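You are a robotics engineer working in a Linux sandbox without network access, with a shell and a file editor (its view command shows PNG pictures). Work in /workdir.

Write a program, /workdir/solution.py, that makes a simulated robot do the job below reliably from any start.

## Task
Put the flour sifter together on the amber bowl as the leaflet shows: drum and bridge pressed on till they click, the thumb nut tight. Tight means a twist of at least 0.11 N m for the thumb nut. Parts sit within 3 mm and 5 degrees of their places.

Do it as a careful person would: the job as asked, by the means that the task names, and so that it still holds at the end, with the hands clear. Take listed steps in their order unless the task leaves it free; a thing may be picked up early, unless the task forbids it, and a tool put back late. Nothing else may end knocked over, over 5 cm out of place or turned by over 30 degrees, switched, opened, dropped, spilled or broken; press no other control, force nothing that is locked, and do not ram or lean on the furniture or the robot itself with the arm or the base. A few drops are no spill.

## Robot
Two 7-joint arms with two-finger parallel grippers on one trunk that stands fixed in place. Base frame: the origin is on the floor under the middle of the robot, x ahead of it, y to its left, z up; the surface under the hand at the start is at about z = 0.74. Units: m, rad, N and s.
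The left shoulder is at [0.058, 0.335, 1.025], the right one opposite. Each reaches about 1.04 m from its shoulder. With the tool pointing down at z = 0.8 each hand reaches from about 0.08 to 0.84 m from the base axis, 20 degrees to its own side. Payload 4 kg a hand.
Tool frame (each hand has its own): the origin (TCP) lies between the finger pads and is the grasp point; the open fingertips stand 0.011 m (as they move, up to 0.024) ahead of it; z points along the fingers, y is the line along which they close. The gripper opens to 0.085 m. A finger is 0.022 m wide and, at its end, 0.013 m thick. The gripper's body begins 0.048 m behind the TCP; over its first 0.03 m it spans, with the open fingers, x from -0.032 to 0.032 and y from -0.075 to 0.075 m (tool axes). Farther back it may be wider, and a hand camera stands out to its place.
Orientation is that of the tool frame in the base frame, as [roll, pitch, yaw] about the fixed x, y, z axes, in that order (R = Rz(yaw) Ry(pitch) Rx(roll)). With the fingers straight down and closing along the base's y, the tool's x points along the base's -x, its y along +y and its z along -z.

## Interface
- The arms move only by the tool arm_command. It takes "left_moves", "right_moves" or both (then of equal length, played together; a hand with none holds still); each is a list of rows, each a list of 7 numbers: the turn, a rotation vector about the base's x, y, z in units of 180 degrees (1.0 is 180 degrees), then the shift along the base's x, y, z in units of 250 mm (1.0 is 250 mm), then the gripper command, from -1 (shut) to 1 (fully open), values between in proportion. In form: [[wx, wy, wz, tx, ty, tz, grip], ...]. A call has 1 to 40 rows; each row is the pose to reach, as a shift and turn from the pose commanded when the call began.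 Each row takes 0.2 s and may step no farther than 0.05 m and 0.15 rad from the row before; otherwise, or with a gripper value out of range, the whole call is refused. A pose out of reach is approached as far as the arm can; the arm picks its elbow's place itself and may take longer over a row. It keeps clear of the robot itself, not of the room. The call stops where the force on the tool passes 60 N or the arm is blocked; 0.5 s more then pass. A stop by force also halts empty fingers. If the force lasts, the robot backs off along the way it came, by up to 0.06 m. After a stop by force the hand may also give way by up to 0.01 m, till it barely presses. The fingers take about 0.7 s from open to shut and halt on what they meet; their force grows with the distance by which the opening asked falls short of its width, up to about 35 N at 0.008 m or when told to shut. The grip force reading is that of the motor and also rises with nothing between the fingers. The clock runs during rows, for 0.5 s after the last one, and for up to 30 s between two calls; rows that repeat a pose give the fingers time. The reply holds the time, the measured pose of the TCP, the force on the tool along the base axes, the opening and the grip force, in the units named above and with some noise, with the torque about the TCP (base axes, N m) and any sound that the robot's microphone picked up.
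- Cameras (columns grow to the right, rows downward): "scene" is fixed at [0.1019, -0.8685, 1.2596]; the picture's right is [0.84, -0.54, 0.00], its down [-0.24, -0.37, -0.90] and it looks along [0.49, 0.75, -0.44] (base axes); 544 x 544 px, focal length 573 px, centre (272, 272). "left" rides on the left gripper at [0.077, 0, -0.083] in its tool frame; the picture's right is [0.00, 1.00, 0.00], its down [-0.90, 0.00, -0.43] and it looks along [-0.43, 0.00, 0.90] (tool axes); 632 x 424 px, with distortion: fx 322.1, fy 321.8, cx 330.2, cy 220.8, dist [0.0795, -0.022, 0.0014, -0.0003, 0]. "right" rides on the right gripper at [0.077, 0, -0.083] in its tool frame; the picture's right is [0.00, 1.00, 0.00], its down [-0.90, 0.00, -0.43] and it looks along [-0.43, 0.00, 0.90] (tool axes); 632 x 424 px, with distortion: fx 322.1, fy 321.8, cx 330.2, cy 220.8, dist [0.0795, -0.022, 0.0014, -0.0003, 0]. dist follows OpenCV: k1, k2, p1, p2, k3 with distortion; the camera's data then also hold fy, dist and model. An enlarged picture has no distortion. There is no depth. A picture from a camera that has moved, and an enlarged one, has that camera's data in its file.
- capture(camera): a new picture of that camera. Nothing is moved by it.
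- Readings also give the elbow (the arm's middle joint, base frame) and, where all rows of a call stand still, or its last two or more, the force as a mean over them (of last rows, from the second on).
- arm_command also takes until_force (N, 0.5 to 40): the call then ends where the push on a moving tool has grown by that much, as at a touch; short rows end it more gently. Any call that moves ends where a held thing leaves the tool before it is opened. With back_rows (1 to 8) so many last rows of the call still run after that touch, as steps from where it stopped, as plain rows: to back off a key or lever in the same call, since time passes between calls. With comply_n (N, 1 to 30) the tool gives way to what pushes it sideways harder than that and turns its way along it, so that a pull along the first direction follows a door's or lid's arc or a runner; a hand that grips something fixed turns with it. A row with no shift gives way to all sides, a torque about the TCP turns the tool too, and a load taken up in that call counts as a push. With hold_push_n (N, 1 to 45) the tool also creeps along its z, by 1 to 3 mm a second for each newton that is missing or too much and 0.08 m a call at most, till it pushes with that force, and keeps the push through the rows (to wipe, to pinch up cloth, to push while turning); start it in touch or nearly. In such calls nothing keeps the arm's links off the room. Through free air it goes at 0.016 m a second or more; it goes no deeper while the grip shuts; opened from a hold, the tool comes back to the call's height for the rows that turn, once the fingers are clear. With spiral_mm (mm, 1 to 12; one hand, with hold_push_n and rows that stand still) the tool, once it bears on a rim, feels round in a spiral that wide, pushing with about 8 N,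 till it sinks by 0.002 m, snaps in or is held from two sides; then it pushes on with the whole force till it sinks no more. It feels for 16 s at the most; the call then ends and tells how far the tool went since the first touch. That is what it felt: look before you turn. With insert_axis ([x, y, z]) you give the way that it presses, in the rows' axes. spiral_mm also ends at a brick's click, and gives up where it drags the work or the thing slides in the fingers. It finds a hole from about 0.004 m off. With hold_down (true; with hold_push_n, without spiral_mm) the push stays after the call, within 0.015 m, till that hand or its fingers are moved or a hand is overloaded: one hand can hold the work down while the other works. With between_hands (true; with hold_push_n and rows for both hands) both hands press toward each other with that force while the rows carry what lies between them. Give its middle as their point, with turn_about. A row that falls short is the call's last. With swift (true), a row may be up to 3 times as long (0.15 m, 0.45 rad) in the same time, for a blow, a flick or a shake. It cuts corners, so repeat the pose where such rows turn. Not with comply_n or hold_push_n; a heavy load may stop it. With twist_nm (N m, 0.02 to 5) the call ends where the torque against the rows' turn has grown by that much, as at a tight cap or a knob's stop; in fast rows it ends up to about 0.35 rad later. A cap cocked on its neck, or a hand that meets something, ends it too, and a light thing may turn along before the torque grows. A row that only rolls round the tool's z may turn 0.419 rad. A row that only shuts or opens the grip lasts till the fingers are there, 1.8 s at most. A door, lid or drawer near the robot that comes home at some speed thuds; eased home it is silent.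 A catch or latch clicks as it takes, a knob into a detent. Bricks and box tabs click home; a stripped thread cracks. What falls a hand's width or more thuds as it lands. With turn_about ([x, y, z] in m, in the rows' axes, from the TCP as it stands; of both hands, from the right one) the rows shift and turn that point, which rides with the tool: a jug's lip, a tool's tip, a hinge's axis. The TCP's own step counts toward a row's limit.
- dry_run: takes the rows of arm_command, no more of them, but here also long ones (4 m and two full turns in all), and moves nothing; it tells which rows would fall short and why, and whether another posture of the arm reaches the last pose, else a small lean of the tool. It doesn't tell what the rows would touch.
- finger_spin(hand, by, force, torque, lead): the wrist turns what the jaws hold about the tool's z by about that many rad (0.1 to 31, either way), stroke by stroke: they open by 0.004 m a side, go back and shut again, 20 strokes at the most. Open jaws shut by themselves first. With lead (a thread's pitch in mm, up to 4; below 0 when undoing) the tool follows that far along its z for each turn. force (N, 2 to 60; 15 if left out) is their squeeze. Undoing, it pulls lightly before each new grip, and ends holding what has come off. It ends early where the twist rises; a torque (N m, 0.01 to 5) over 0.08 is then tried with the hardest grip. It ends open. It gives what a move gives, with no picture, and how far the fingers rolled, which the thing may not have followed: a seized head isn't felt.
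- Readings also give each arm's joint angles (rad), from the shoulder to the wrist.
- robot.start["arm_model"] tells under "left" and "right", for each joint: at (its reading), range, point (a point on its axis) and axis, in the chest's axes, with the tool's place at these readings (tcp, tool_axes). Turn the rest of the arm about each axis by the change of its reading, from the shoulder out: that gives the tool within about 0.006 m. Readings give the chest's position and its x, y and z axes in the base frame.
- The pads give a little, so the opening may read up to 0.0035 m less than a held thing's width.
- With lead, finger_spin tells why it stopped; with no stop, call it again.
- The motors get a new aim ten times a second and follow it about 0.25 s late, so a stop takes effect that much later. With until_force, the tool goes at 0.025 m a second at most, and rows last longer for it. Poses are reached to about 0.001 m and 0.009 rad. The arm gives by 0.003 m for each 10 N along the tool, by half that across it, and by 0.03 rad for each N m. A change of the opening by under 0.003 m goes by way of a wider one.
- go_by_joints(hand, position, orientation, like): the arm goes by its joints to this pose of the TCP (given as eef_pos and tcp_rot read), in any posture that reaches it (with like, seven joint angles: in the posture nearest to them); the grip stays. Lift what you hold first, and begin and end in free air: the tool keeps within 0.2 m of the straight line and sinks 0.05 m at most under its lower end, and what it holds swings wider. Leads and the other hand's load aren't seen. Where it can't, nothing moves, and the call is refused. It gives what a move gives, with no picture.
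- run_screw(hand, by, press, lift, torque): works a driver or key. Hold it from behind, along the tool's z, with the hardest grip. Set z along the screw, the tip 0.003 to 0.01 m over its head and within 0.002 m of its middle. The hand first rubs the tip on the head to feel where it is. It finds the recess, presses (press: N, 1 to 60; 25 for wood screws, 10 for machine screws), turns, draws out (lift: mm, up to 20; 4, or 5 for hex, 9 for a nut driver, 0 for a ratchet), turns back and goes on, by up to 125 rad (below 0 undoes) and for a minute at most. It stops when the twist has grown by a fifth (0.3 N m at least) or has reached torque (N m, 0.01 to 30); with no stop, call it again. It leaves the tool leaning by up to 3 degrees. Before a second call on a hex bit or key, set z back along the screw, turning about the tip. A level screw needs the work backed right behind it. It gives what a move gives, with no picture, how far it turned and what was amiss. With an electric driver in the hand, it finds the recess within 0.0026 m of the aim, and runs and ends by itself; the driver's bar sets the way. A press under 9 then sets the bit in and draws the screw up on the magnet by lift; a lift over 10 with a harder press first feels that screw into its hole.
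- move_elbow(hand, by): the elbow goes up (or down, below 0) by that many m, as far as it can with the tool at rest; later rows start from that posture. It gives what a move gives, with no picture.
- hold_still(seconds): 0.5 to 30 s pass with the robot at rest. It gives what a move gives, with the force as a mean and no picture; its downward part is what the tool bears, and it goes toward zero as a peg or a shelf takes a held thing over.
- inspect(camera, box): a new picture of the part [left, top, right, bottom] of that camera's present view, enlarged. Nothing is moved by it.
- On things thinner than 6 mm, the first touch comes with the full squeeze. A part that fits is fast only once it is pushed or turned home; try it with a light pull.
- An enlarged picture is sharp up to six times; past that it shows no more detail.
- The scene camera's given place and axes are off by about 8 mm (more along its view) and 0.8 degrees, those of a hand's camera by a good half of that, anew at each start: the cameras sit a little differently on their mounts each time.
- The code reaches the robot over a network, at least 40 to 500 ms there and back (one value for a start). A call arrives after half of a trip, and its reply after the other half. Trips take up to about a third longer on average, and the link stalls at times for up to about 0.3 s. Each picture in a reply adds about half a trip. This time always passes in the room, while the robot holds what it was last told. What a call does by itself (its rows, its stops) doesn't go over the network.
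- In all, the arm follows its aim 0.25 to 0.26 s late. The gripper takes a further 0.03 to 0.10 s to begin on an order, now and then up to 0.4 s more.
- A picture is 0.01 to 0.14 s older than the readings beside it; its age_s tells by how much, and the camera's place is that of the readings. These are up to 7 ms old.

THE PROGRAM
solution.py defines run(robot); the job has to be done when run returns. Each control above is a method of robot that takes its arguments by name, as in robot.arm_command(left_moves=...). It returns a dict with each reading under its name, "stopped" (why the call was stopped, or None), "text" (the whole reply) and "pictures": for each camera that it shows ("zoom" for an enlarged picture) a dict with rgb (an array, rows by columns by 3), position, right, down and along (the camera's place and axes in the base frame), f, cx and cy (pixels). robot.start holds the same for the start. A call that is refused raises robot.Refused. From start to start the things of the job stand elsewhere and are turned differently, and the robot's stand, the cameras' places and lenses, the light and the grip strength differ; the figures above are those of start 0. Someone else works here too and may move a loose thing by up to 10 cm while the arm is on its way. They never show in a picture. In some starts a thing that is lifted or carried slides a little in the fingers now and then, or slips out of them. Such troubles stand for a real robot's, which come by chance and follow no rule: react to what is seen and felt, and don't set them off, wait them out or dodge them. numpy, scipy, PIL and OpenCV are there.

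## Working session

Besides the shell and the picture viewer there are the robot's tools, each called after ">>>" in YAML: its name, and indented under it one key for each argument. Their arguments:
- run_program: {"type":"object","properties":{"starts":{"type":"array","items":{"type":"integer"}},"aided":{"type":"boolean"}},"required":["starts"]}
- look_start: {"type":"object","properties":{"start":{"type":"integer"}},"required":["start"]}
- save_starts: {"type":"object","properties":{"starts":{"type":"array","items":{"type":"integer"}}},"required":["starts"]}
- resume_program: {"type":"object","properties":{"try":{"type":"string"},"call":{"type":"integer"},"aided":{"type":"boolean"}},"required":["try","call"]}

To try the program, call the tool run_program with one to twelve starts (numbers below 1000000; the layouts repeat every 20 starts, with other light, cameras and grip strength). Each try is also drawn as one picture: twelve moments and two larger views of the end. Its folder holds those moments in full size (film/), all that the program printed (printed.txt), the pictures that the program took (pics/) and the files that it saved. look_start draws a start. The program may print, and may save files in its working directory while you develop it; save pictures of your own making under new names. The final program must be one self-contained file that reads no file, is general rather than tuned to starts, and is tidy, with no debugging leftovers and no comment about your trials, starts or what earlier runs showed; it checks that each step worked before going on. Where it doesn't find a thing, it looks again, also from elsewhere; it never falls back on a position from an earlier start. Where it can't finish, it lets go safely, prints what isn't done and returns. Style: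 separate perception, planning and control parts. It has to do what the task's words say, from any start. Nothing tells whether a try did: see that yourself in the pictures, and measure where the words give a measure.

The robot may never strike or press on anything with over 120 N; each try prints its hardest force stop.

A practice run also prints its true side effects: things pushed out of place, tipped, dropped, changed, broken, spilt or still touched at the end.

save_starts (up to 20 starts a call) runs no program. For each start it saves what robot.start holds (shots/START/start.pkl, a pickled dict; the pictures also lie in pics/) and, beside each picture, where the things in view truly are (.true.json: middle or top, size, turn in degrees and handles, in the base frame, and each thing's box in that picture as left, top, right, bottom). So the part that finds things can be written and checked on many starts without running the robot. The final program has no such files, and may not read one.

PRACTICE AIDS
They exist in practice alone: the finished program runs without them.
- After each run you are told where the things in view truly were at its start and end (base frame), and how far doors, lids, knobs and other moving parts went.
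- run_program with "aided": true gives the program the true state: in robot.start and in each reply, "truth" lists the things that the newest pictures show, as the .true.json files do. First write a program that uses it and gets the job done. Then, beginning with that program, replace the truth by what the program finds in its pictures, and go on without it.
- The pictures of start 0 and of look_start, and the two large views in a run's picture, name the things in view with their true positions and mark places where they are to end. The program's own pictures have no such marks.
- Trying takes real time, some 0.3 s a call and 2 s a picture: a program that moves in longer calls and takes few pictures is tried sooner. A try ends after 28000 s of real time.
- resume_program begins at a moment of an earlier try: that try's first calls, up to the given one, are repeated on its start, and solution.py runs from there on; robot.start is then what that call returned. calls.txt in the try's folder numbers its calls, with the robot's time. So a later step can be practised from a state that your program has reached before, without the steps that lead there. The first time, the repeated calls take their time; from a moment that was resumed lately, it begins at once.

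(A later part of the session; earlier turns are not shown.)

```bash
cd /workdir; sed -n 420,830p solution.py
```

```text
    points, tangents = carry(pose, points), tangents @ pose[:3, :3].T
    pixels = view.project(points)
    along = view.project(points + 0.1 * MM * tangents) - pixels
    length = np.linalg.norm(along, axis=1)
    keep = length > 0.03 * MM * view.pixels_per_metre(place_of(pose))
    keep[keep] = view.sees(points[keep], [(shape, pose), *others])
    if keep.sum() < 8:
        return None
    points, pixels, along = points[keep], pixels[keep], along[keep] / length[keep, None]
    normals = along[:, ::-1] * (1, -1)
    offsets = np.arange(-reach, reach + 0.1, PROFILE_STEP)
    probes = pixels[:, None] + offsets[:, None] * normals[:, None]
    du, dv = (sum(look_up(slope, probes + d * along[:, None]) for d in (-1.5, 0, 1.5)) / 3
              for slope in view.slopes)
    across, lengthwise = (np.linalg.norm(du * d[:, None, :1] + dv * d[:, None, 1:], axis=2)
                          for d in (normals, along))
    return Trace(view, points, pixels, normals, np.maximum(across - lengthwise, 0) / view.faint)


def nearest_peaks(response):
    """For every place on each profile: where its nearest edge lies (px), and how clear it is."""
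    before, here, after = response[:, :-2], response[:, 1:-1], response[:, 2:]
    around = cv2.dilate(response.astype(np.float32), np.ones((1, 9), np.uint8))[:, 1:-1]
    peak = (here > before) & (here >= after) & (here > 0.6) & (here > 0.4 * around)
    index = np.arange(here.shape[1])
    exact = index + 0.5 * (before - after) / np.minimum(before - 2 * here + after, -1e-9)
    left = np.maximum.accumulate(np.where(peak, index, -9999), axis=1)
    right = np.minimum.accumulate(np.where(peak, index, 9999)[:, ::-1], axis=1)[:, ::-1]
    pick = np.clip(np.where(index - left <= right - index, left, right), 0, index[-1])
    clarity = np.where(peak, here / (here + 1.5), 0)
    return ((np.take_along_axis(exact, pick, 1) - index[-1] / 2) * PROFILE_STEP,
            np.take_along_axis(clarity, pick, 1))


def best_step(traces, pivot, spread, pull, tries):
    """The twist about pivot that lays the traced points best on edges, and the share that do.

    spread is the twist's likely size; pull is the twist that leads back to the first guess.
    """
    rows = []
    for trace in traces:
        local = carry(inverse(pivot), trace.points)
        moved = [trace.view.project(carry(pivot @ twist(d), local)) for d in np.eye(6) * 1e-4]
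        rows.append(np.column_stack([((m - trace.pixels) * trace.normals).sum(1) for m in moved]))
    rates = np.vstack(rows) * 1e4 * spread
    where, clarity = nearest_peaks(np.vstack([trace.response for trace in traces]))
    each, middle = np.arange(len(rates)), (where.shape[1] - 1) / 2
    home = pull / np.maximum(spread, 1e-9)

    def misses(steps, width, points=each):
        offsets = steps @ rates[points].T
        at = np.clip(np.rint(offsets / PROFILE_STEP + middle), 0, 2 * middle).astype(int)
        miss = where[points, at] - offsets
        return miss, clarity[points, at] * np.exp(-0.5 * (miss / width) ** 2)

    def worth(steps, width, points=each):
        return misses(steps, width, points)[1].mean(1) - 0.002 * ((steps - home) ** 2).sum(1)

    steps, widths = np.zeros((1, 6)), [1.5, 1.0, 0.8, 0.8]
    if tries:
        wide = np.clip(np.median(np.linalg.norm(rates, axis=1)) / 5, 1.5, 6)
        steps = np.vstack([steps, np.random.default_rng(0).normal(size=(tries, 6)) * (spread > 0)])
        steps = steps[np.r_[0, np.argsort(-worth(steps, wide, each[::len(each) // 400 + 1]))[:40]]]
        widths = [*np.geomspace(wide, 0.9, 8), 0.8, 0.8]
    for width in widths:
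        miss, weight = misses(steps, width)
        weighted = weight[..., None] * rates * min(INDEPENDENT_POINTS / len(rates), 1)
        stiffness = weighted.transpose(0, 2, 1) @ rates + 2 * np.eye(6)
        drive = np.einsum("snk,sn->sk", weighted, miss) + 2 * (home - steps)
        steps = steps + np.linalg.solve(stiffness, drive[..., None])[..., 0]
    best = np.argmax(worth(steps, 0.9))
    support = np.mean(misses(steps[best:best + 1], 1.0)[1] > 0.2)
    return steps[best] * spread, support


def colour_match(shape, pose, views):
    """How far the pixels just inside a shape's edges have its colour."""
    inner = (shape.points[::3, None] + 1.2 * MM * np.vstack([np.eye(3), -np.eye(3)])).reshape(-1, 3)
    inner = inner[shape.distance(inner) < -0.3 * MM]
    points = carry(pose, np.vstack([inner, shape.points[::10]]))
    shares = np.hstack([view.shares(shape.colour, points)[view.sees(points, [])] for view in views])
    return shares.mean() if len(shares) else 0.0


def turn_to_handle(drum, views):
    """The drum's pose, turned so that its handle lies on blue pixels outside its wall's outline."""
    poses = [drum @ turn(z=yaw * DEG) for yaw in range(0, 360, 2)]
    points = np.vstack([carry(pose, HANDLE) for pose in poses])
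    wall = carry(drum, np.vstack([arc(65, 0), arc(65, 62)]) * MM)
    total, count = 0.0, 1.0
    for view in views:
        beside = look_up(view.outside(wall), view.project(points)[None])[0] > 0
        seen = view.sees(points, []) & beside
        total, count = total + seen * view.shares(DRUM.colour, points), count + seen
    scores = (total / count).reshape(len(poses), -1).mean(1)
    return poses[np.argmax(scores + np.roll(scores, 1) + np.roll(scores, -1))]


def fit_shape(shape, guess, views, spread, pivot=None, others=()):
    """The pose near guess at which a shape's edges lie best on those in the views.

    spread: how far it may be off, in mm along and degrees about the axes of pivot, which are
    upright unless given.
    """
    spread = np.array(spread) * np.repeat([MM, DEG], 3)
    if pivot is None:
        pivot = upright(place_of(guess), yaw_of(guess))
        spread[5] *= bool(shape.period) or tipped(guess)
    slack = 2.2 * (spread[:3].max() + spread[3:].max() * shape.radius)
    scale = max(view.pixels_per_metre(place_of(guess)) for view in views)
    total, pose = np.zeros(6), guess
    for share, tries in ((1, 1500), (0.4, 300), (0, 0)):
        reach = int(np.clip(share * slack * scale, 5, 90))
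        traces = [trace for view in views
                  if (trace := trace_edges(view, shape, pose, reach, others))]
        if not traces:
            return Fit(guess, 0.0, 0.0)
        step, support = best_step(traces, pivot, spread, -total, tries)
        total += step
        pose = pivot @ twist(total) @ inverse(pivot) @ guess
    return Fit(pose, support, colour_match(shape, pose, views))


def plan_fields(views, colour, corner, cells, cell, height):
    """Edge directions (as doubled angles) and colour on a level plane, averaged over the views."""
    xs, ys = (corner[k] + cell * np.arange(cells[k]) for k in (0, 1))
    plane = np.stack([*np.meshgrid(xs, ys), np.full((cells[1], cells[0]), height)], -1)
    total, count = np.zeros((cells[1], cells[0], 3), np.float32), 0
    for view in views:
        pixels = view.project(plane)
        free = look_up(view.outside(*(carry(view.tool, b.grid(1.0)) for b in view.hand)), pixels)
        shrink = cell * view.focal[0] / max(view.camera[2, 3] - height, 0.1)
        image = look_up(cv2.GaussianBlur(view.rgb, (0, 0), max(0.3, 0.35 * shrink)), pixels)
        du, dv = gradients(image, 0.6)
        field = np.stack([(du * du - dv * dv).sum(2), 2 * (du * dv).sum(2)], -1)
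        field /= np.linalg.norm(field, axis=2, keepdims=True) + 0.05 ** 2
        free = cv2.erode(free, np.ones((7, 7), np.uint8))
        total += np.dstack([field, colour_share(colour, image, view.usual)]) * free[..., None]
        count = count + free
    return total / np.maximum(count, 1)[..., None].astype(np.float32)


def search_shape(shape, views, middle, half_size, floor, rest=STANDING):
    """Poses of a shape that rests so on the floor of a rectangle, the likeliest first."""
    points, tangents = shape.plan(rest)
    radius = np.linalg.norm(points[:, :2], axis=1).max()
    cell = (3 if radius > 0.058 else 2) * MM
    half = int(radius / cell) + 3
    corner = np.asarray(middle[:2]) - half_size - half * cell
    cells = (2 * (np.asarray(half_size) * np.ones(2) / cell + half)).astype(int) + 1
    fields = plan_fields(views, shape.colour, corner, cells, cell, floor + np.median(points[:, 2]))
    fields = cv2.split(cv2.GaussianBlur(fields, (0, 0), 0.7))
    nearby = (points[:, None] + 1.2 * MM * np.vstack([np.eye(3), -np.eye(3)])).reshape(-1, 3)
    body = nearby[shape.distance(carry(inverse(rest), nearby - (0, 0, 1.6 * MM))) < 0]
    lengthwise = abs(tangents[:, 0]) > abs(tangents[:, 1])

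    def response(field, at, weights, yaw):
        kernel = np.zeros((2 * half + 1, 2 * half + 1), np.float32)
        column, row = np.rint(carry(turn(z=yaw), at)[:, :2] / cell).astype(int).T + half
        np.add.at(kernel, (row, column), weights / len(at))
        return cv2.filter2D(field, -1, kernel, borderType=cv2.BORDER_CONSTANT)

    def edge_score(chosen, yaw):
        doubled = 2 * (np.arctan2(tangents[chosen, 0], -tangents[chosen, 1]) + yaw)
        return np.maximum(response(fields[0], points[chosen], np.cos(doubled), yaw)
                          + response(fields[1], points[chosen], np.sin(doubled), yaw), 0.02)

    best, best_yaw = np.full(cells[::-1], -1.0), np.zeros(cells[::-1])
    period = 2 * np.pi if tipped(rest) else shape.period
    for yaw in np.arange(0, period + 1e-6, np.clip(1.5 * cell / radius, 0.03, 0.1)):
        score = (edge_score(lengthwise, yaw) ** lengthwise.mean()
                 * edge_score(~lengthwise, yaw) ** (1 - lengthwise.mean())
                 * (0.15 + 0.85 * response(fields[2], body, 1.0, yaw)))
        best_yaw[score > best] = yaw
        best = np.maximum(best, score)
    best, best_yaw = best[half:-half, half:-half], best_yaw[half:-half, half:-half]
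    while True:
        row, column = np.unravel_index(np.argmax(best), best.shape)
        place = corner + (np.array([column, row]) + half) * cell
        yield upright((*place, floor), best_yaw[row, column]) @ rest
        cv2.circle(best, (int(column), int(row)), int(0.6 * radius / cell), -1.0, -1)


def trusted(fit):
    return fit.support > 0.5 and fit.colour > 0.15


def merit(fit):
    return fit.support * min(fit.colour / 0.35, 1)


def doubt(guess):
    """How far a rough guess at a loose thing's pose may be off, as a spread for fit_shape."""
    return (4, 4, 2.5, 6, 3, 12) if tipped(guess) else (3, 3, 2, 2.5, 2.5, 4)


def fit_loose(shape, guess, views, others=()):
    """A fit near a rough guess; the drum's turn is first taken from its handle."""
    if shape is DRUM:
        guess = turn_to_handle(guess, views)
    return fit_shape(shape, guess, views, doubt(guess), others=others)


def find_standing(shape, views, middle, half_size, floor):
    """Fits of a standing shape at its likeliest places in a rectangle."""
    fits = []
    for pose in islice(search_shape(shape, views, middle, half_size, floor), 12):
        fits.append(fit_loose(shape, pose, views))
        if len(fits) > 2 and max(map(merit, fits)) > CLEAR_FIT:
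            break
    return fits


def find_fallen(shape, views, middle, floor):
    """The best fit of a small part near a place, whichever way it lies there."""
    poses = [pose for rest in (STANDING, *TIPPED[shape]) for pose in islice(
        search_shape(shape, views, middle, shape.radius + 0.005, floor, rest), 3)]
    return max((fit_loose(shape, pose, views) for pose in poses), key=merit)


def fit_askew(ring, guess, view):
    """A fit in a view whose camera may sit well off its stated place, above all along its axis."""
    fits = []
    for depth in (0, -14 * MM, 14 * MM):
        fits.append(fit_shape(ring, shift(*depth * view.camera[:3, 2]) @ guess, [view],
                              (7, 7, 6, 0.7, 0.7, 4)))
        if merit(fits[-1]) > 0.85:
            break
    return max(fits, key=merit)


def find_ring(views, middle, half_size):
    """The drum or the collar and its rough pose, in views of a camera not yet calibrated."""
    options = []
    for ring in (DRUM, COLLAR):
        pose = next(search_shape(ring, views, middle, half_size, TABLE + 2 * MM))
        if ring is DRUM:
            pose = turn_to_handle(pose, views)
        fits = sorted((fit_askew(ring, pose, view) for view in views), key=merit)[-3:]
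        place = np.median([place_of(fit.pose) for fit in fits], axis=0)
        options.append((sum(map(merit, fits)), ring, upright(place, yaw_of(fits[-1].pose))))
    return max(options, key=lambda option: option[0])[1:]


def fit_held(part, guess, view):
    """A held part's pose: still about where it was gripped, or where it has slid to.

    None if it fits nowhere clearly. The knurled nut never fits as well as the smooth parts do.
    """
    fits = [(fit_shape(part, guess, [view], spread, pivot=view.tool), handicap)
            for spread, handicap in SLIDES]
    fit, _ = max(fits, key=lambda pair: pair[0].support - pair[1])
    return fit.pose if trusted(fit) and (part is NUT or fit.support > 0.7) else None


def wrong_way_round(nut, views):
    """Whether the nut's top is where this pose has its foot, whose bore has the wider mouth."""
    evidence = 0.0
    for view in views:
        sees_top = carry(inverse(nut), place_of(view.camera))[2] > NUT.middle[2]
        rims = [carry(nut, arc(mouth, 13.8 * sees_top) * MM) for mouth in (TOP_MOUTH, FOOT_MOUTH)]
        slopes = [look_up(slope, view.project(np.array(rims))) for slope in view.slopes]
        top, foot = np.median(np.linalg.norm(slopes, axis=(0, 3)), axis=1) + 1e-4
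        evidence += (1 if sees_top else -1) * np.log(1.5 * foot / top)
    return evidence > 0


def solve_mount(sightings):
    """A camera's mount, from (view, place) sightings of one point that stands still.

    Also gives that point, and the largest miss as a multiple of what is usual.
    """
    seen = [carry(inverse(view.camera), point) for view, point in sightings]
    usual = np.array([0.4, 0.4, 0.8]) * MM

    def misses(x):
        return np.concatenate([(carry(inverse(view.stated @ twist(x[:6])), x[6:]) - point) / usual
                               for (view, _), point in zip(sightings, seen)]
                              + [x[:3] / np.array([4, 4, 8]) / MM, x[3:6] / (0.5 * DEG)])

    x = least_squares(misses, np.r_[np.zeros(6), sightings[0][1]], loss="soft_l1", x_scale=MM).x
    return twist(x[:6]), x[6:], abs(misses(x)[:-6]).max()


def find_mount(ring, pose, views):
    """A camera's mount, from its views of a ring at about this pose; None if they disagree."""
    centre = 0, 0, 0.7 * ring.height
    for _ in range(2):
        fits = [fit_askew(ring, pose, view) for view in views]
        sightings = [(view, carry(fit.pose, centre)) for view, fit in zip(views, fits)
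                     if trusted(fit)]
        if len(sightings) < len(views) - 1:
            return None
        mount, point, miss = solve_mount(sightings)
        pose = shift(*point - carry(pose, centre)) @ pose
        for view in views:
            view.mount = mount
    return mount if miss < 4 else None


# ======================================================================================
# Planning
# ======================================================================================

UPPER_ARM, FOREARM = 0.4208, 0.3143
WRIST = 0, 0, -0.31  # in the tool's frame
HEADROOM = 1.36  # for the wrist, under the shelf on the wall


def heading(tool):
    """The tool's turn about the vertical, from pointing down with its camera toward the robot."""
    level = tool @ DOWN
    return np.arctan2(level[1, 0] - level[0, 1], level[0, 0] + level[1, 1])


class Posture:
    """An arm with its tool at a pose and its elbow up.

    roll is the last joint's angle, from where the camera faces away from the elbow; it cannot
    pass a half turn. strain is a cost for being near the end of any joint's range, or near the
    trunk, the other arm or the shelf.
    """

    def __init__(self, shoulder, tool, roll=None):
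        self.shoulder, self.tool = shoulder, tool
        wrist = carry(tool, WRIST)
        reach = wrist - shoulder
        span = np.linalg.norm(reach)
        ahead = reach / span
        upward = (0, 0, 1) - ahead[2] * ahead
        along = (UPPER_ARM ** 2 - FOREARM ** 2 + span ** 2) / (2 * span)
        elbow = along * ahead + upward / np.linalg.norm(upward) * np.sqrt(
            max(UPPER_ARM ** 2 - along ** 2, 0))
        forearm = (reach - elbow) / np.linalg.norm(reach - elbow)
        x, y, z = forearm @ tool[:3, :3]
        bend = np.arctan2(np.hypot(x, y), z)
        droop = (z * forearm[2] - tool[2, 2]) / np.hypot(*forearm[:2])
        self.elbow, self.bearing = shoulder + elbow, np.arctan2(reach[1], reach[0])
        elbow_ahead = elbow[:2] @ reach[:2] / np.linalg.norm(reach[:2])
        self.roll = np.arctan2(y, x) if roll is None else roll
        self.strain = (100 * max(0.275 - span, span - 0.71, 0)
                       + 1500 * max(0.25 - span, span - 0.727, 0) + 15 * max(0.04 - elbow_ahead, 0)
                       + 20 * max(bend - 1.9, 0.35 - droop, 0) + 3 * max(abs(self.roll) - 2.4, 0)
                       + 30 * max(0.22 - wrist[0], -np.sign(shoulder[1]) * wrist[1] - 0.2, 0)
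                       + 300 * max(wrist[2] - HEADROOM, 0))

    def at(self, tool):
        return Posture(self.shoulder, tool)

    def turn_to(self, other):
        """The turn about the vertical that leads to another posture."""
        expected = other.roll - self.roll + other.bearing - self.bearing
        return expected + wrap(heading(other.tool) - heading(self.tool) - expected)

    def effort(self, *tools):
        """A cost for visiting these poses in turn."""
        postures = [self, *map(self.at, tools)]
        return sum(0.2 * abs(a.turn_to(b)) + b.strain for a, b in zip(postures, postures[1:]))


def plumb(tool):
    """The tool's pose without its lean."""
    return upright(place_of(tool), heading(tool)) @ DOWN


def smooth_path(posture, waypoints, step):
    """Poses through the waypoints, close enough together to be one row each."""
    poses = [posture.tool]
    for end in waypoints:
        start, angle = poses[-1], posture.turn_to(posture.at(end))
        offset = place_of(end) - place_of(start)
        if np.linalg.norm(offset[:2]) < 0.03 and abs(wrap(angle)) < 0.3:
            angle = wrap(angle)
        else:
            posture = posture.at(end)
        lean = rotation_between(start, turn(z=-angle) @ end)
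        rows = max(np.linalg.norm(offset) / step, (abs(angle) + np.linalg.norm(lean)) / 0.145)
        speeds = np.r_[0.5, np.ones(max(int(np.ceil(rows)) - 1, 0)), 0.5]
        for share in np.cumsum(speeds) / speeds.sum():
            pose = turn(z=share * angle) @ turn(*(share * lean)) @ start
            pose[:3, 3] = place_of(start) + share * offset
            poses.append(pose)
    return poses


def hand_points(opening):
    blocks = hand_blocks(opening)
    return np.vstack([block.grid((4 if k < 2 else 9) * MM) for k, block in enumerate(blocks)])


def closeness(gap):
    """A cost for the hand having no more than this gap to something."""
    return 0.25 * max(8 - gap / MM, 0) + 6 * max(2.5 - gap / MM, 0)


def crowding(points, things):
    """A cost for these points being near, or inside, any of the (shape, pose)s."""
    cost = 0.0
    for shape, pose in things:
        local = carry(inverse(pose), points[points[:, 2] < pose[2, 3] + shape.height + 0.02])
        if len(local):
            cost += closeness(shape.distance(local).min())
    return cost


def overreach(points, back):
    """A cost for being near the table, or past the trays' back, where the leaflet leans."""
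    heights = points[:, 2] - TABLE
    beyond = points[:, 0] - back - np.tan(30 * DEG) * heights
    return 0.1 * max(beyond.max() / MM + 5, 0) + closeness(heights.min())
```

```bash
cd /workdir; sed -n 830,1300p solution.py
```

```text
def free_spot(tray, things):
    """The place about a tray's middle that is farthest from any of the (shape, pose)s."""
    spots = [shift(x, y, TRAY_FLOOR) @ tray for x, y in product((-0.01, 0.06), (-0.05, 0.05))]
    return place_of(max(spots, key=lambda spot: min(
        apart(spot, pose) - shape.radius for shape, pose in things if shape is not TRAY)))


def skyline(things, places, girth):
    """The top of the tallest thing that may be within girth of any of these places.

    A thing may have been moved since it was seen; one without a pose may be anywhere.
    """
    return max([TABLE + TRAY_RIM] + [
        TABLE + TRAY_FLOOR + shape.height if pose is None else pose[2, 3] + shape.height
        for shape, pose in things if pose is None
        or np.linalg.norm(places[:, :2] - pose[:2, 3], axis=1).min() < shape.radius + girth + 0.1])


def leeway(part, held):
    """The room to leave under a part that is held so: it may slide and droop in the fingers.

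    The slim crank may even swing right down.
    """
    lever = np.linalg.norm(held[:2, 3])
    return max(22 * MM + 0.15 * (lever + part.radius), 1.2 * lever * (part is CRANK))


def route(start, end, things, hang, girth):
    """Waypoints over the things, for a hand that needs this much room below and around the TCP."""
    level = skyline(things, np.linspace(start[:3, 3], end[:3, 3], 30), girth) + hang
    up, over = (shift(z=max(level - pose[2, 3], 0)) @ pose for pose in (start, end))
    return [up] * int(level > start[2, 3]) + [over] + [end] * int(level > end[2, 3])


def look_pose(target, distance, yaw, swing=(0, 0, 0)):
    """A tool pose with the camera straight over the target, then swung about it."""
    tool = turn(*swing) @ turn(z=yaw) @ turn(y=CAMERA_TILT - 0.12) @ DOWN
    spot = carry(CAMERA_IN_TOOL @ turn(x=0.12), (0, 0, distance))
    return shift(*(np.asarray(target) - carry(tool, spot))) @ tool


def rank_views(posture, things, back, target, distance, yaw, sideways=0.0, outward=0.0, aside=0.0):
    """Look poses like the one wished for, first those that suit the arm and are in free air.

    sideways and outward: the camera's swing to the left and away, as seen from the shoulder.
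    aside: how far the target is to lie off the picture's middle.
    """
    frame = turn(z=np.arctan2(*(target - posture.shoulder)[1::-1]))
    corners = np.vstack([block.grid(1.0) for block in hand_blocks(FULL_OPENING)])
    options = []
    for more, swing, spin, less in product(np.arange(-2, 5) * 0.03, np.arange(-7, 5) / 10,
                                           (0, -0.6, 0.6), (0, 0.6)):
        tool = look_pose(target, distance + more, yaw + spin,
                         carry(frame, ((less - 1) * sideways, outward + swing, 0))) @ shift(y=aside)
        low = skyline(things, tool[None, :3, 3], 0.11) + 0.05 - tool[2, 3]
        options.append((posture.at(tool).strain + 1000 * max(low, 0)
                        + 10 * overreach(carry(tool, corners), back)
                        + 5 * abs(more) + abs(swing) + abs(spin) + less, tool))
    return [tool for _, tool in sorted(options, key=lambda option: option[0])]


def zoom_box(picture, camera, points):
    """The part of a camera's picture that holds these points."""
    seen = carry(inverse(camera), points)
    flat = seen[:, :2] / np.maximum(seen[:, 2:], 0.03)
    pixels = flat * picture["f"] + (picture["cx"], picture["cy"])
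    size = np.array(picture["rgb"].shape[1::-1])
    low, high = np.clip([pixels.min(0), pixels.max(0)], 0, size)
    half = np.clip(((high - low + 12) / size).max(), 0.2, 1) * size / 2
    middle = np.clip((low + high) / 2, half, size - half)
    return [int(round(v)) for v in (*(middle - half), *(middle + half))]


def frame_points(shape, pose, margin):
    """Points that enclose a shape with a margin."""
    around = margin * np.vstack([np.eye(3), -np.eye(3)])
    points = shape.edges_from(np.array([1.0, 0, 1]))[0]
    return carry(pose, (points[::3, None] + around).reshape(-1, 3))


Grasp = namedtuple("Grasp", "tool opening width penalty")


def pinch(x, tip, yaw, width, gap=9, penalty=0.0, leans=(0,), past=0):
    """Grasps from above of a thickness at x, with the fingertips this high (mm and degrees).

    leans: turns about the line of closing. past: how far level fingers would reach beyond x.
    """
    return [Grasp(shift(x * MM) @ turn(z=yaw * DEG)
                  @ shift(-past * np.sin(lean) * MM, 0, (tip + 11 * abs(np.sin(lean))) * MM)
                  @ turn(y=lean) @ DOWN @ shift(z=-finger_length(width * MM)),
                  (width + 2 * gap) * MM, width * MM, penalty + 7 * abs(lean))
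            for lean in np.radians(leans)]


def turned(grasps, angles):
    return [grasp._replace(tool=turn(z=angle * DEG) @ grasp.tool)
            for grasp in grasps for angle in angles]


ALL_ROUND = range(0, 360, 15)
LEANS = 0, -14, 14
GRASPS = {
    COLLAR: turned(pinch(62.8, 15.5, -90, 4.5) + pinch(62.8, 15.5, 90, 4.5), ALL_ROUND),
    MESH: turned(pinch(0, 5, 0, 12, leans=LEANS), range(0, 360, 30)),
    DRUM: turned(pinch(58.2, 40, -90, 4.5) + pinch(58.2, 40, 90, 4.5),
                 [35, 50, 130, 145, *range(210, 331, 15)]),
    PADDLE: turned(pinch(0, 48, 0, 10, leans=LEANS), range(45, 360, 90))
    + turned(pinch(0, 48, 0, 10, penalty=0.6, leans=LEANS), range(0, 360, 90)),
    BRIDGE: turned(pinch(0, 8, 0, 28, leans=LEANS) + pinch(0, 14, 0, 28, penalty=2), (0, 180)),
    CRANK: pinch(22, 2, 0, 20, gap=7, leans=LEANS)
    + pinch(22, 2, 180, 20, gap=7, penalty=0.7, leans=LEANS)
    + [pinch(50, 14, yaw, 18, penalty=3 - np.cos(yaw * DEG))[0] for yaw in ALL_ROUND],
    NUT: turned(pinch(0, 2.5, 0, 26, gap=6) + pinch(0, 9, 0, 26, gap=6, penalty=6), ALL_ROUND),
}
# For a part on its side and for the nut upside down: to turn it, and to carry it as it lies.
SIDE_TURNS = {
    CRANK: [grasp for yaw in (-90, 90)
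            for grasp in pinch(50, 13, yaw, 18, leans=(-75, 75), past=4)],
    NUT: turned(pinch(0, 0, 90, 26, gap=7, leans=(-75, 75), past=6), (0, 180))}
SIDE_LIFTS = {
    CRANK: [grasp for yaw in (-90, 90) for grasp in pinch(
        50, 16, yaw, 18, penalty=14, leans=(-105, -90, -75, 75, 90, 105), past=4)],
    NUT: turned(pinch(0, -4, 90, 26, gap=6, penalty=14, leans=(-105, -90, 90, 105), past=6),
                (0, 180))}
UPSIDE_DOWN_TURNS, UPSIDE_DOWN_LIFTS = (
    [grasp._replace(tool=END_OVER_END @ grasp.tool) for grasp in grasps] for grasps in (
        turned(pinch(0, 3, 90, 26, gap=6, leans=(-22, 22), past=-3), (0, 180)),
        turned(pinch(0, 2.5, 0, 26, gap=6, penalty=18), ALL_ROUND)))
# Fingertips on top of a part, on alternate sides, to press it home.
PRESSES = {DRUM: turned(pinch(58.2, 62, 0, 0, gap=0), (60, 240, 90, 270, 120, 300)),
           BRIDGE: turned(pinch(0, 21, 0, 14, gap=0), range(0, 360, 30))
           + turned(pinch(42, 13.7, -90, 0, gap=0, penalty=3)
                    + pinch(42, 13.7, 90, 0, gap=0, penalty=3), (0, 180))}
NUT_HOLDS = turned(pinch(0, 3.5, 0, 26, gap=6), ALL_ROUND)


def rate_grasps(grasps, pose, goals, hover, posture, things, back):
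    """Each grasp with its best goal, and a cost for lack of room and for the arm's effort.

    hover: gives, for a grasp, the shift above its goal to which the part is brought first.
    """
    def cramp(hand, tool):
        points = carry(tool, hand)
        return crowding(points, things) + overreach(points, back)

    options = []
    for grasp in grasps:
        hand = np.vstack([hand_points(grasp.opening), hand_points(grasp.width)[:600]])
        tool, above = pose @ grasp.tool, hover(grasp)
        efforts = [posture.effort(tool, above @ goal @ grasp.tool) for goal in goals]
        cost, best = min((efforts[k] + cramp(hand, goals[k] @ grasp.tool), k)
                         for k in np.argsort(efforts)[:6])
        options.append((cost + cramp(hand, tool) + grasp.penalty, grasp, goals[best]))
    return options


def righting_moves(part, pose):
    """A fallen part's next moves: a quarter turn toward upright, or a lift to a freer place.

    Each has its grasps, the part's pose when let go and its pose at rest, over the spot that it
    is taken to. It is let go while it still leans a little, to keep the hand clear of the table.
    """
    lying = shift(*-pose[:2, 3], -carry(pose, part.points)[:, 2].min()) @ pose
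    if tilt_of(pose) > 135 * DEG:
        rest = TIPPED[part][0]
        return [(UPSIDE_DOWN_TURNS, shift(z=MM) @ turn(x=12 * DEG) @ rest, rest),
                (UPSIDE_DOWN_LIFTS, lying, lying)]
    leaning = shift(z=4 * MM) @ turn(x=np.copysign(20 * DEG, pose[2, 1]))
    return [(SIDE_TURNS[part], leaning, STANDING), (SIDE_LIFTS[part], lying, lying)]


def fork_pose(crank):
    """The hand nearly level and in line with the crank, its fingers on either side of the knob."""
    return (crank @ shift(CRANK_THROW - 8 * MM, 0, 23 * MM) @ turn(y=82 * DEG) @ turn(z=np.pi)
            @ DOWN @ shift(z=-finger_length(0.03)))


# ======================================================================================
# Control
# ======================================================================================

GIVE = 0.3 * MM  # how far the arm yields for each newton along the tool
LOW_WRIST, LOW_ELBOW = 1.03, 1.17  # below these, the forearm may come near the stack
Load = namedtuple("Load", "part pose grasp")  # pose: that of the part in the tool's frame


class Setback(Exception):
    """A step did not go as planned, and may be tried again."""


class Rig:
    """The robot, with its latest readings and the number of latches that it has heard take."""

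    def __init__(self, robot):
        self.robot, self.reading, self.latches = robot, robot.start, 0

    def call(self, control, **arguments):
        try:
            reply = getattr(self.robot, control)(**arguments)
        except self.robot.Refused as refusal:
            raise Setback(f"{control} was refused: {refusal}") from None
        if "time_s" in reply:
            self.reading = reply
        for sounds in re.findall("heard:(.*)", reply["text"]):
            self.latches += sounds.count("snap") + sounds.count("click") - sounds.count("pop")
        return reply


class Arm:
    """Motion, gripper and camera of one arm."""

    def __init__(self, rig, side):
        self.rig, self.side = rig, side
        self.sign = 1 if side == "left" else -1
        chest = np.array(rig.reading["chest position"])
        self.shoulder = chest + rig.reading["arm_model"][side]["point"][1]
        self.mount, self.opening, self.load = np.eye(4), FULL_OPENING, None

    def read(self, name):
        return np.array(self.rig.reading[f"{self.side}_{name}"])

    @property
    def pose(self):
        turned = Rotation.from_euler("xyz", self.read("tcp_rot")).as_rotvec()
        return shift(*self.read("eef_pos")) @ turn(*turned)

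    @property
    def width(self):
        return float(self.read("gripper_width"))

    @property
    def holding(self):
        return bool(self.load) and self.width > min(2 * MM, self.load.grasp.width / 2)

    @property
    def posture(self):
        return Posture(self.shoulder, self.pose, -self.sign * self.read("joint angles")[6])

    def rows(self, start, poses):
        """The argument of a command that leads from start through these poses."""
        rows, last = [], np.zeros(3)
        for pose in poses:
            short = rotation_between(start, pose) / np.pi
            long = short * (1 - 2 / max(np.linalg.norm(short), 1e-9))
            last = min(short, long, key=lambda vector: np.linalg.norm(vector - last))
            rows.append([*last.tolist(), *((place_of(pose) - place_of(start)) / 0.25).tolist(),
                         2 * self.opening / FULL_OPENING - 1])
        return {f"{self.side}_moves": rows}

    def play(self, start, poses, **options):
        """Run through poses given as if the arm stood at start; tells why it stopped, if it did."""
        return self.rig.call("arm_command", **self.rows(start, poses), **options)["stopped"]

    def reaches(self, *waypoints):
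        """Whether the arm could go through these waypoints; it does not move."""
        start, *poses = smooth_path(self.posture, waypoints, 0.04)
        rows = self.rows(start, poses[::-(len(poses) // 30 + 1)][::-1])
        try:
            return "short" not in self.rig.call("dry_run", **rows)["text"]
        except Setback:
            return False

    def move(self, *waypoints, step=0.04):
        """Go through waypoints in free air; tells whether the arm got to the last.

        Where the wrist is low it goes by short stretches, to keep the elbow from sagging.
        """
        poses = smooth_path(self.posture, waypoints, step)
        while len(poses) > 1:
            turns = [np.linalg.norm(rotation_between(a, b)) for a, b in zip(poses, poses[1:])]
            low = [carry(pose, WRIST)[2] < LOW_WRIST for pose in poses[1:]]
            count = min(int(np.sum(np.cumsum(turns * np.where(low, 9, 1)) < 3.0)), 40)
            stopped = self.play(poses[0], poses[1:count + 1])
            if stopped:
                raise Setback(f"the {self.side} arm was stopped on its way: {stopped}")
            poses = poses[count:]
            if not self.is_at(poses[0], 8 * MM):
                return False
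            self.lift_elbow()
        return True

    def lift_elbow(self):
        height = self.read("elbow")[2]
        sag = self.posture.elbow[2] - height
        if height < LOW_ELBOW and sag > 0.04:
            with suppress(Setback):
                self.rig.call("move_elbow", hand=self.side, by=float(sag - 0.02))

    @property
    def tangled(self):
        angles = self.read("joint angles")
        return angles[1] < 0 or abs(angles[[0, 2, 4]]).max() > 2.0

    def untangle(self, pose):
        """Go by the joints to a pose high in free air, with room for each; tells whether it did."""
        like = [0, 0.5, 0, 1.5, 0, 1.3, float(-self.sign * self.posture.at(pose).roll)]
        angles = Rotation.from_matrix(pose[:3, :3]).as_euler("xyz")
        for _ in range(3):
            with suppress(Setback):
                self.rig.call("go_by_joints", hand=self.side, position=place_of(pose).tolist(),
                              orientation=angles.tolist(), like=like)
                return True
        return False

    def is_at(self, pose, tolerance):
        return (np.linalg.norm(place_of(pose) - place_of(self.pose)) < tolerance
                and np.linalg.norm(rotation_between(self.pose, pose)) * 0.08 < tolerance)

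    def settle(self, pose, tolerance=0.8 * MM):
        """Go to a pose nearby, and take up what is left of the miss in level steps."""
        if not self.is_at(pose, tolerance) and not self.move(pose, step=0.01):
            raise Setback(f"the {self.side} arm cannot reach far enough")
        for _ in range(5):
            if apart(pose, self.pose) < tolerance:
                break
            self.slide(0.6 * (place_of(pose) - place_of(self.pose)), 0.01)

    def slide(self, offset, step, **options):
        """Shift in a straight line by steps of this length; tells why it stopped, if it did."""
        count = int(np.clip(np.ceil(np.linalg.norm(offset) / step), 1, 40))
        poses = [shift(*(np.asarray(offset) * k / count)) for k in range(1, count + 1)]
        return self.play(np.eye(4), poses, **options)

    def rise(self, height, step=0.01):
        return self.slide((0, 0, height), step)

    def lower(self, depth, force, step=MM):
        """Go down until something pushes back with this force; tells whether it did."""
        return bool(self.slide((0, 0, -depth), step, until_force=force))

    def descend(self, height):
        """Go straight down to this height through what should be free air."""
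        if self.pose[2, 3] > height and self.lower(self.pose[2, 3] - height, 4, 3 * MM):
            raise Setback(f"the {self.side} hand met something on its way down")

    def ease(self):
        """Stop pressing down."""
        if self.read("ft_force")[2] > 3:
            self.rise((self.read("ft_force")[2] - 1) * GIVE, MM)

    def push(self, force, rows=10, **options):
        return self.play(np.eye(4), [np.eye(4)] * rows, hold_push_n=force, **options)

    def open(self, opening):
        self.opening = min(opening, FULL_OPENING)
        self.play(np.eye(4), [np.eye(4)] * 2)

    def shut(self):
        self.open(0.0)

    def screw(self, torque):
        """Run a nut down its thread; tells whether the twist rose to this torque."""
        for _ in range(7):
            stopped = self.rig.call("finger_spin", hand=self.side, by=25, force=15, torque=torque,
                                    lead=1.0)["stopped"]
            if stopped:
                return "torque asked" in stopped
        return False

    def picture(self, points=None):
        """A view of the hand camera: all of it, or enlarged round these points."""
        if points is None:
            picture = self.rig.call("capture", camera=self.side)["pictures"][self.side]
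        else:
            whole = self.rig.robot.start["pictures"][self.side]
            box = zoom_box(whole, self.pose @ CAMERA_IN_TOOL @ self.mount, points)
            picture = self.rig.call("inspect", camera=self.side, box=box)["pictures"]["zoom"]
        return View(picture, self.mount, self.width)


# ======================================================================================
# The job
# ======================================================================================

# seat: height of the part's foot over that of its base. slack: how far above that it may stop
# when it has gone in. latches: how many of them have taken when the step is done.
Step = namedtuple("Step", "part base seat slack latches")
STEPS = [Step(COLLAR, BOWL, 50 * MM, 2.5 * MM, 0),
         Step(MESH, COLLAR, 12.7 * MM, 2.5 * MM, 0),
         Step(DRUM, COLLAR, 16 * MM, 6 * MM, 1),
         Step(PADDLE, DRUM, 0.2 * MM, 3 * MM, 1),
         Step(BRIDGE, DRUM, 47.5 * MM, 4.5 * MM, 2),
         Step(CRANK, BRIDGE, 23.3 * MM, 3 * MM, 2),
         Step(NUT, BRIDGE, 40 * MM, 2.2 * MM, 2)]
Option = namedtuple("Option", "cost arm grasp goal")
BENCH_HALF_SIZE = 0.23, 0.72
RUN_IN = 0.1  # the hand comes straight down on a loose part from at least this high
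NUT_TRAVEL = 6.1 * MM
TIGHT = 0.17  # N m
FIRM = 15  # N; enough for a latch to take, too little to force one open again
CRANK_PLAY = 5.5 * DEG  # each way, on the paddle's square
KNOB_PLAY = 2 * DEG  # each way, between the fingers

# Each: y of the spot looked at, and the camera's swing sideways and outward.
SWEEP = [(0.36, 0.35, -0.2), (0.36, 0, 0.25), (0.3, -0.6, 0), (0.03, 0.3, 0.1)]
# Each: distance, yaw, swing sideways and outward, and the offset from the picture's middle.
CALIBRATION_VIEWS = [(0.42, 0, 0, 0.1, 0), (0.24, 1.7, 0.45, 0, 0), (0.34, 1.7, 0, 0, 0.14),
                     (0.26, 0, 0.45, 0, 0.11), (0.26, 0, -0.45, 0, -0.11),
                     (0.34, -1.7, 0, 0, -0.14), (0.24, -1.7, -0.45, 0, 0)]


class Bench:
    """What is known of the things on the table, and how the arms go about it and look at it."""

    def __init__(self, robot):
        self.rig = Rig(robot)
        self.arms = [Arm(self.rig, side) for side in ("left", "right")]
        self.loose = {step.part: None for step in STEPS}
        self.stack, self.trays = {BOWL: None}, []
        self.parked, self.calibrated, self.surveys = set(), set(), 0
        self.depth = 0.5  # x of the trays' middle

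    @property
    def back(self):
        return self.depth + TRAY.points[:, 0].max()

    def things(self, without=None):
        listed = [*self.loose.items(), *self.stack.items(), *((TRAY, pose) for pose in self.trays)]
        return [(shape, pose) for shape, pose in listed if shape is not without]

    def found(self, without):
        return [(shape, pose) for shape, pose in self.things(without) if pose is not None]

    def hiding(self, shape, pose):
        """The things that may hide parts of a shape at this pose."""
        return [(other, at) for other, at in self.found(shape)
                if other not in (TRAY, BOWL) and apart(at, pose) < 0.14]

    def other(self, arm):
        return self.arms[arm is self.arms[0]]

    def shift_stack(self, member, pose):
        """Take it that the whole stack has gone with this member of it."""
        old = self.stack[member]
        spin = wrap(yaw_of(pose) - yaw_of(old), member.period) if member.period else 0.0
        change = upright(place_of(pose), spin) @ shift(*-place_of(old))
        self.stack = {shape: change @ at for shape, at in self.stack.items()}

    def follow_turn(self, member, views):
        """Note how a member of the stack that turns freely is turned now."""
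        pose = self.stack[member]
        fit = fit_shape(member, pose, views, (1, 1, 1, 1.5, 3, 10),
                        others=self.hiding(member, pose))
        if fit.support > 0.5:
            self.stack[member] = upright(place_of(pose), yaw_of(fit.pose))

    def fly(self, arm, end):
        part, hang, girth, step = None, 0.055, 0.1, 0.04
        if arm.load:
            part, held, step = arm.load.part, arm.load.pose, 0.025
            lean = max(np.hypot(*tool[:2, 2]) for tool in (arm.pose, end))
            hang = held[2, 3] + leeway(part, held)
            girth = np.hypot(*held[:2, 3]) + part.radius + 0.15 * lean
        if not arm.move(*route(arm.pose, end, self.things(part), hang, girth), step=step):
            level = skyline(self.things(part), end[None, :3, 3], 2.0) + hang + 0.05
            arm.rise(max(level - arm.pose[2, 3], 0), step)
            if not arm.untangle(shift(z=max(level - end[2, 3], 0)) @ end):
                raise Setback(f"the {arm.side} arm finds no way")
            arm.move(end, step=step)

    def park(self, arm):
        if arm not in self.parked:
            rest = upright((0.37, 0.56 * arm.sign, 1.0), np.pi) @ DOWN
            self.fly(arm, rest)
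            if arm.tangled:
                arm.untangle(rest)
            self.parked.add(arm)
```

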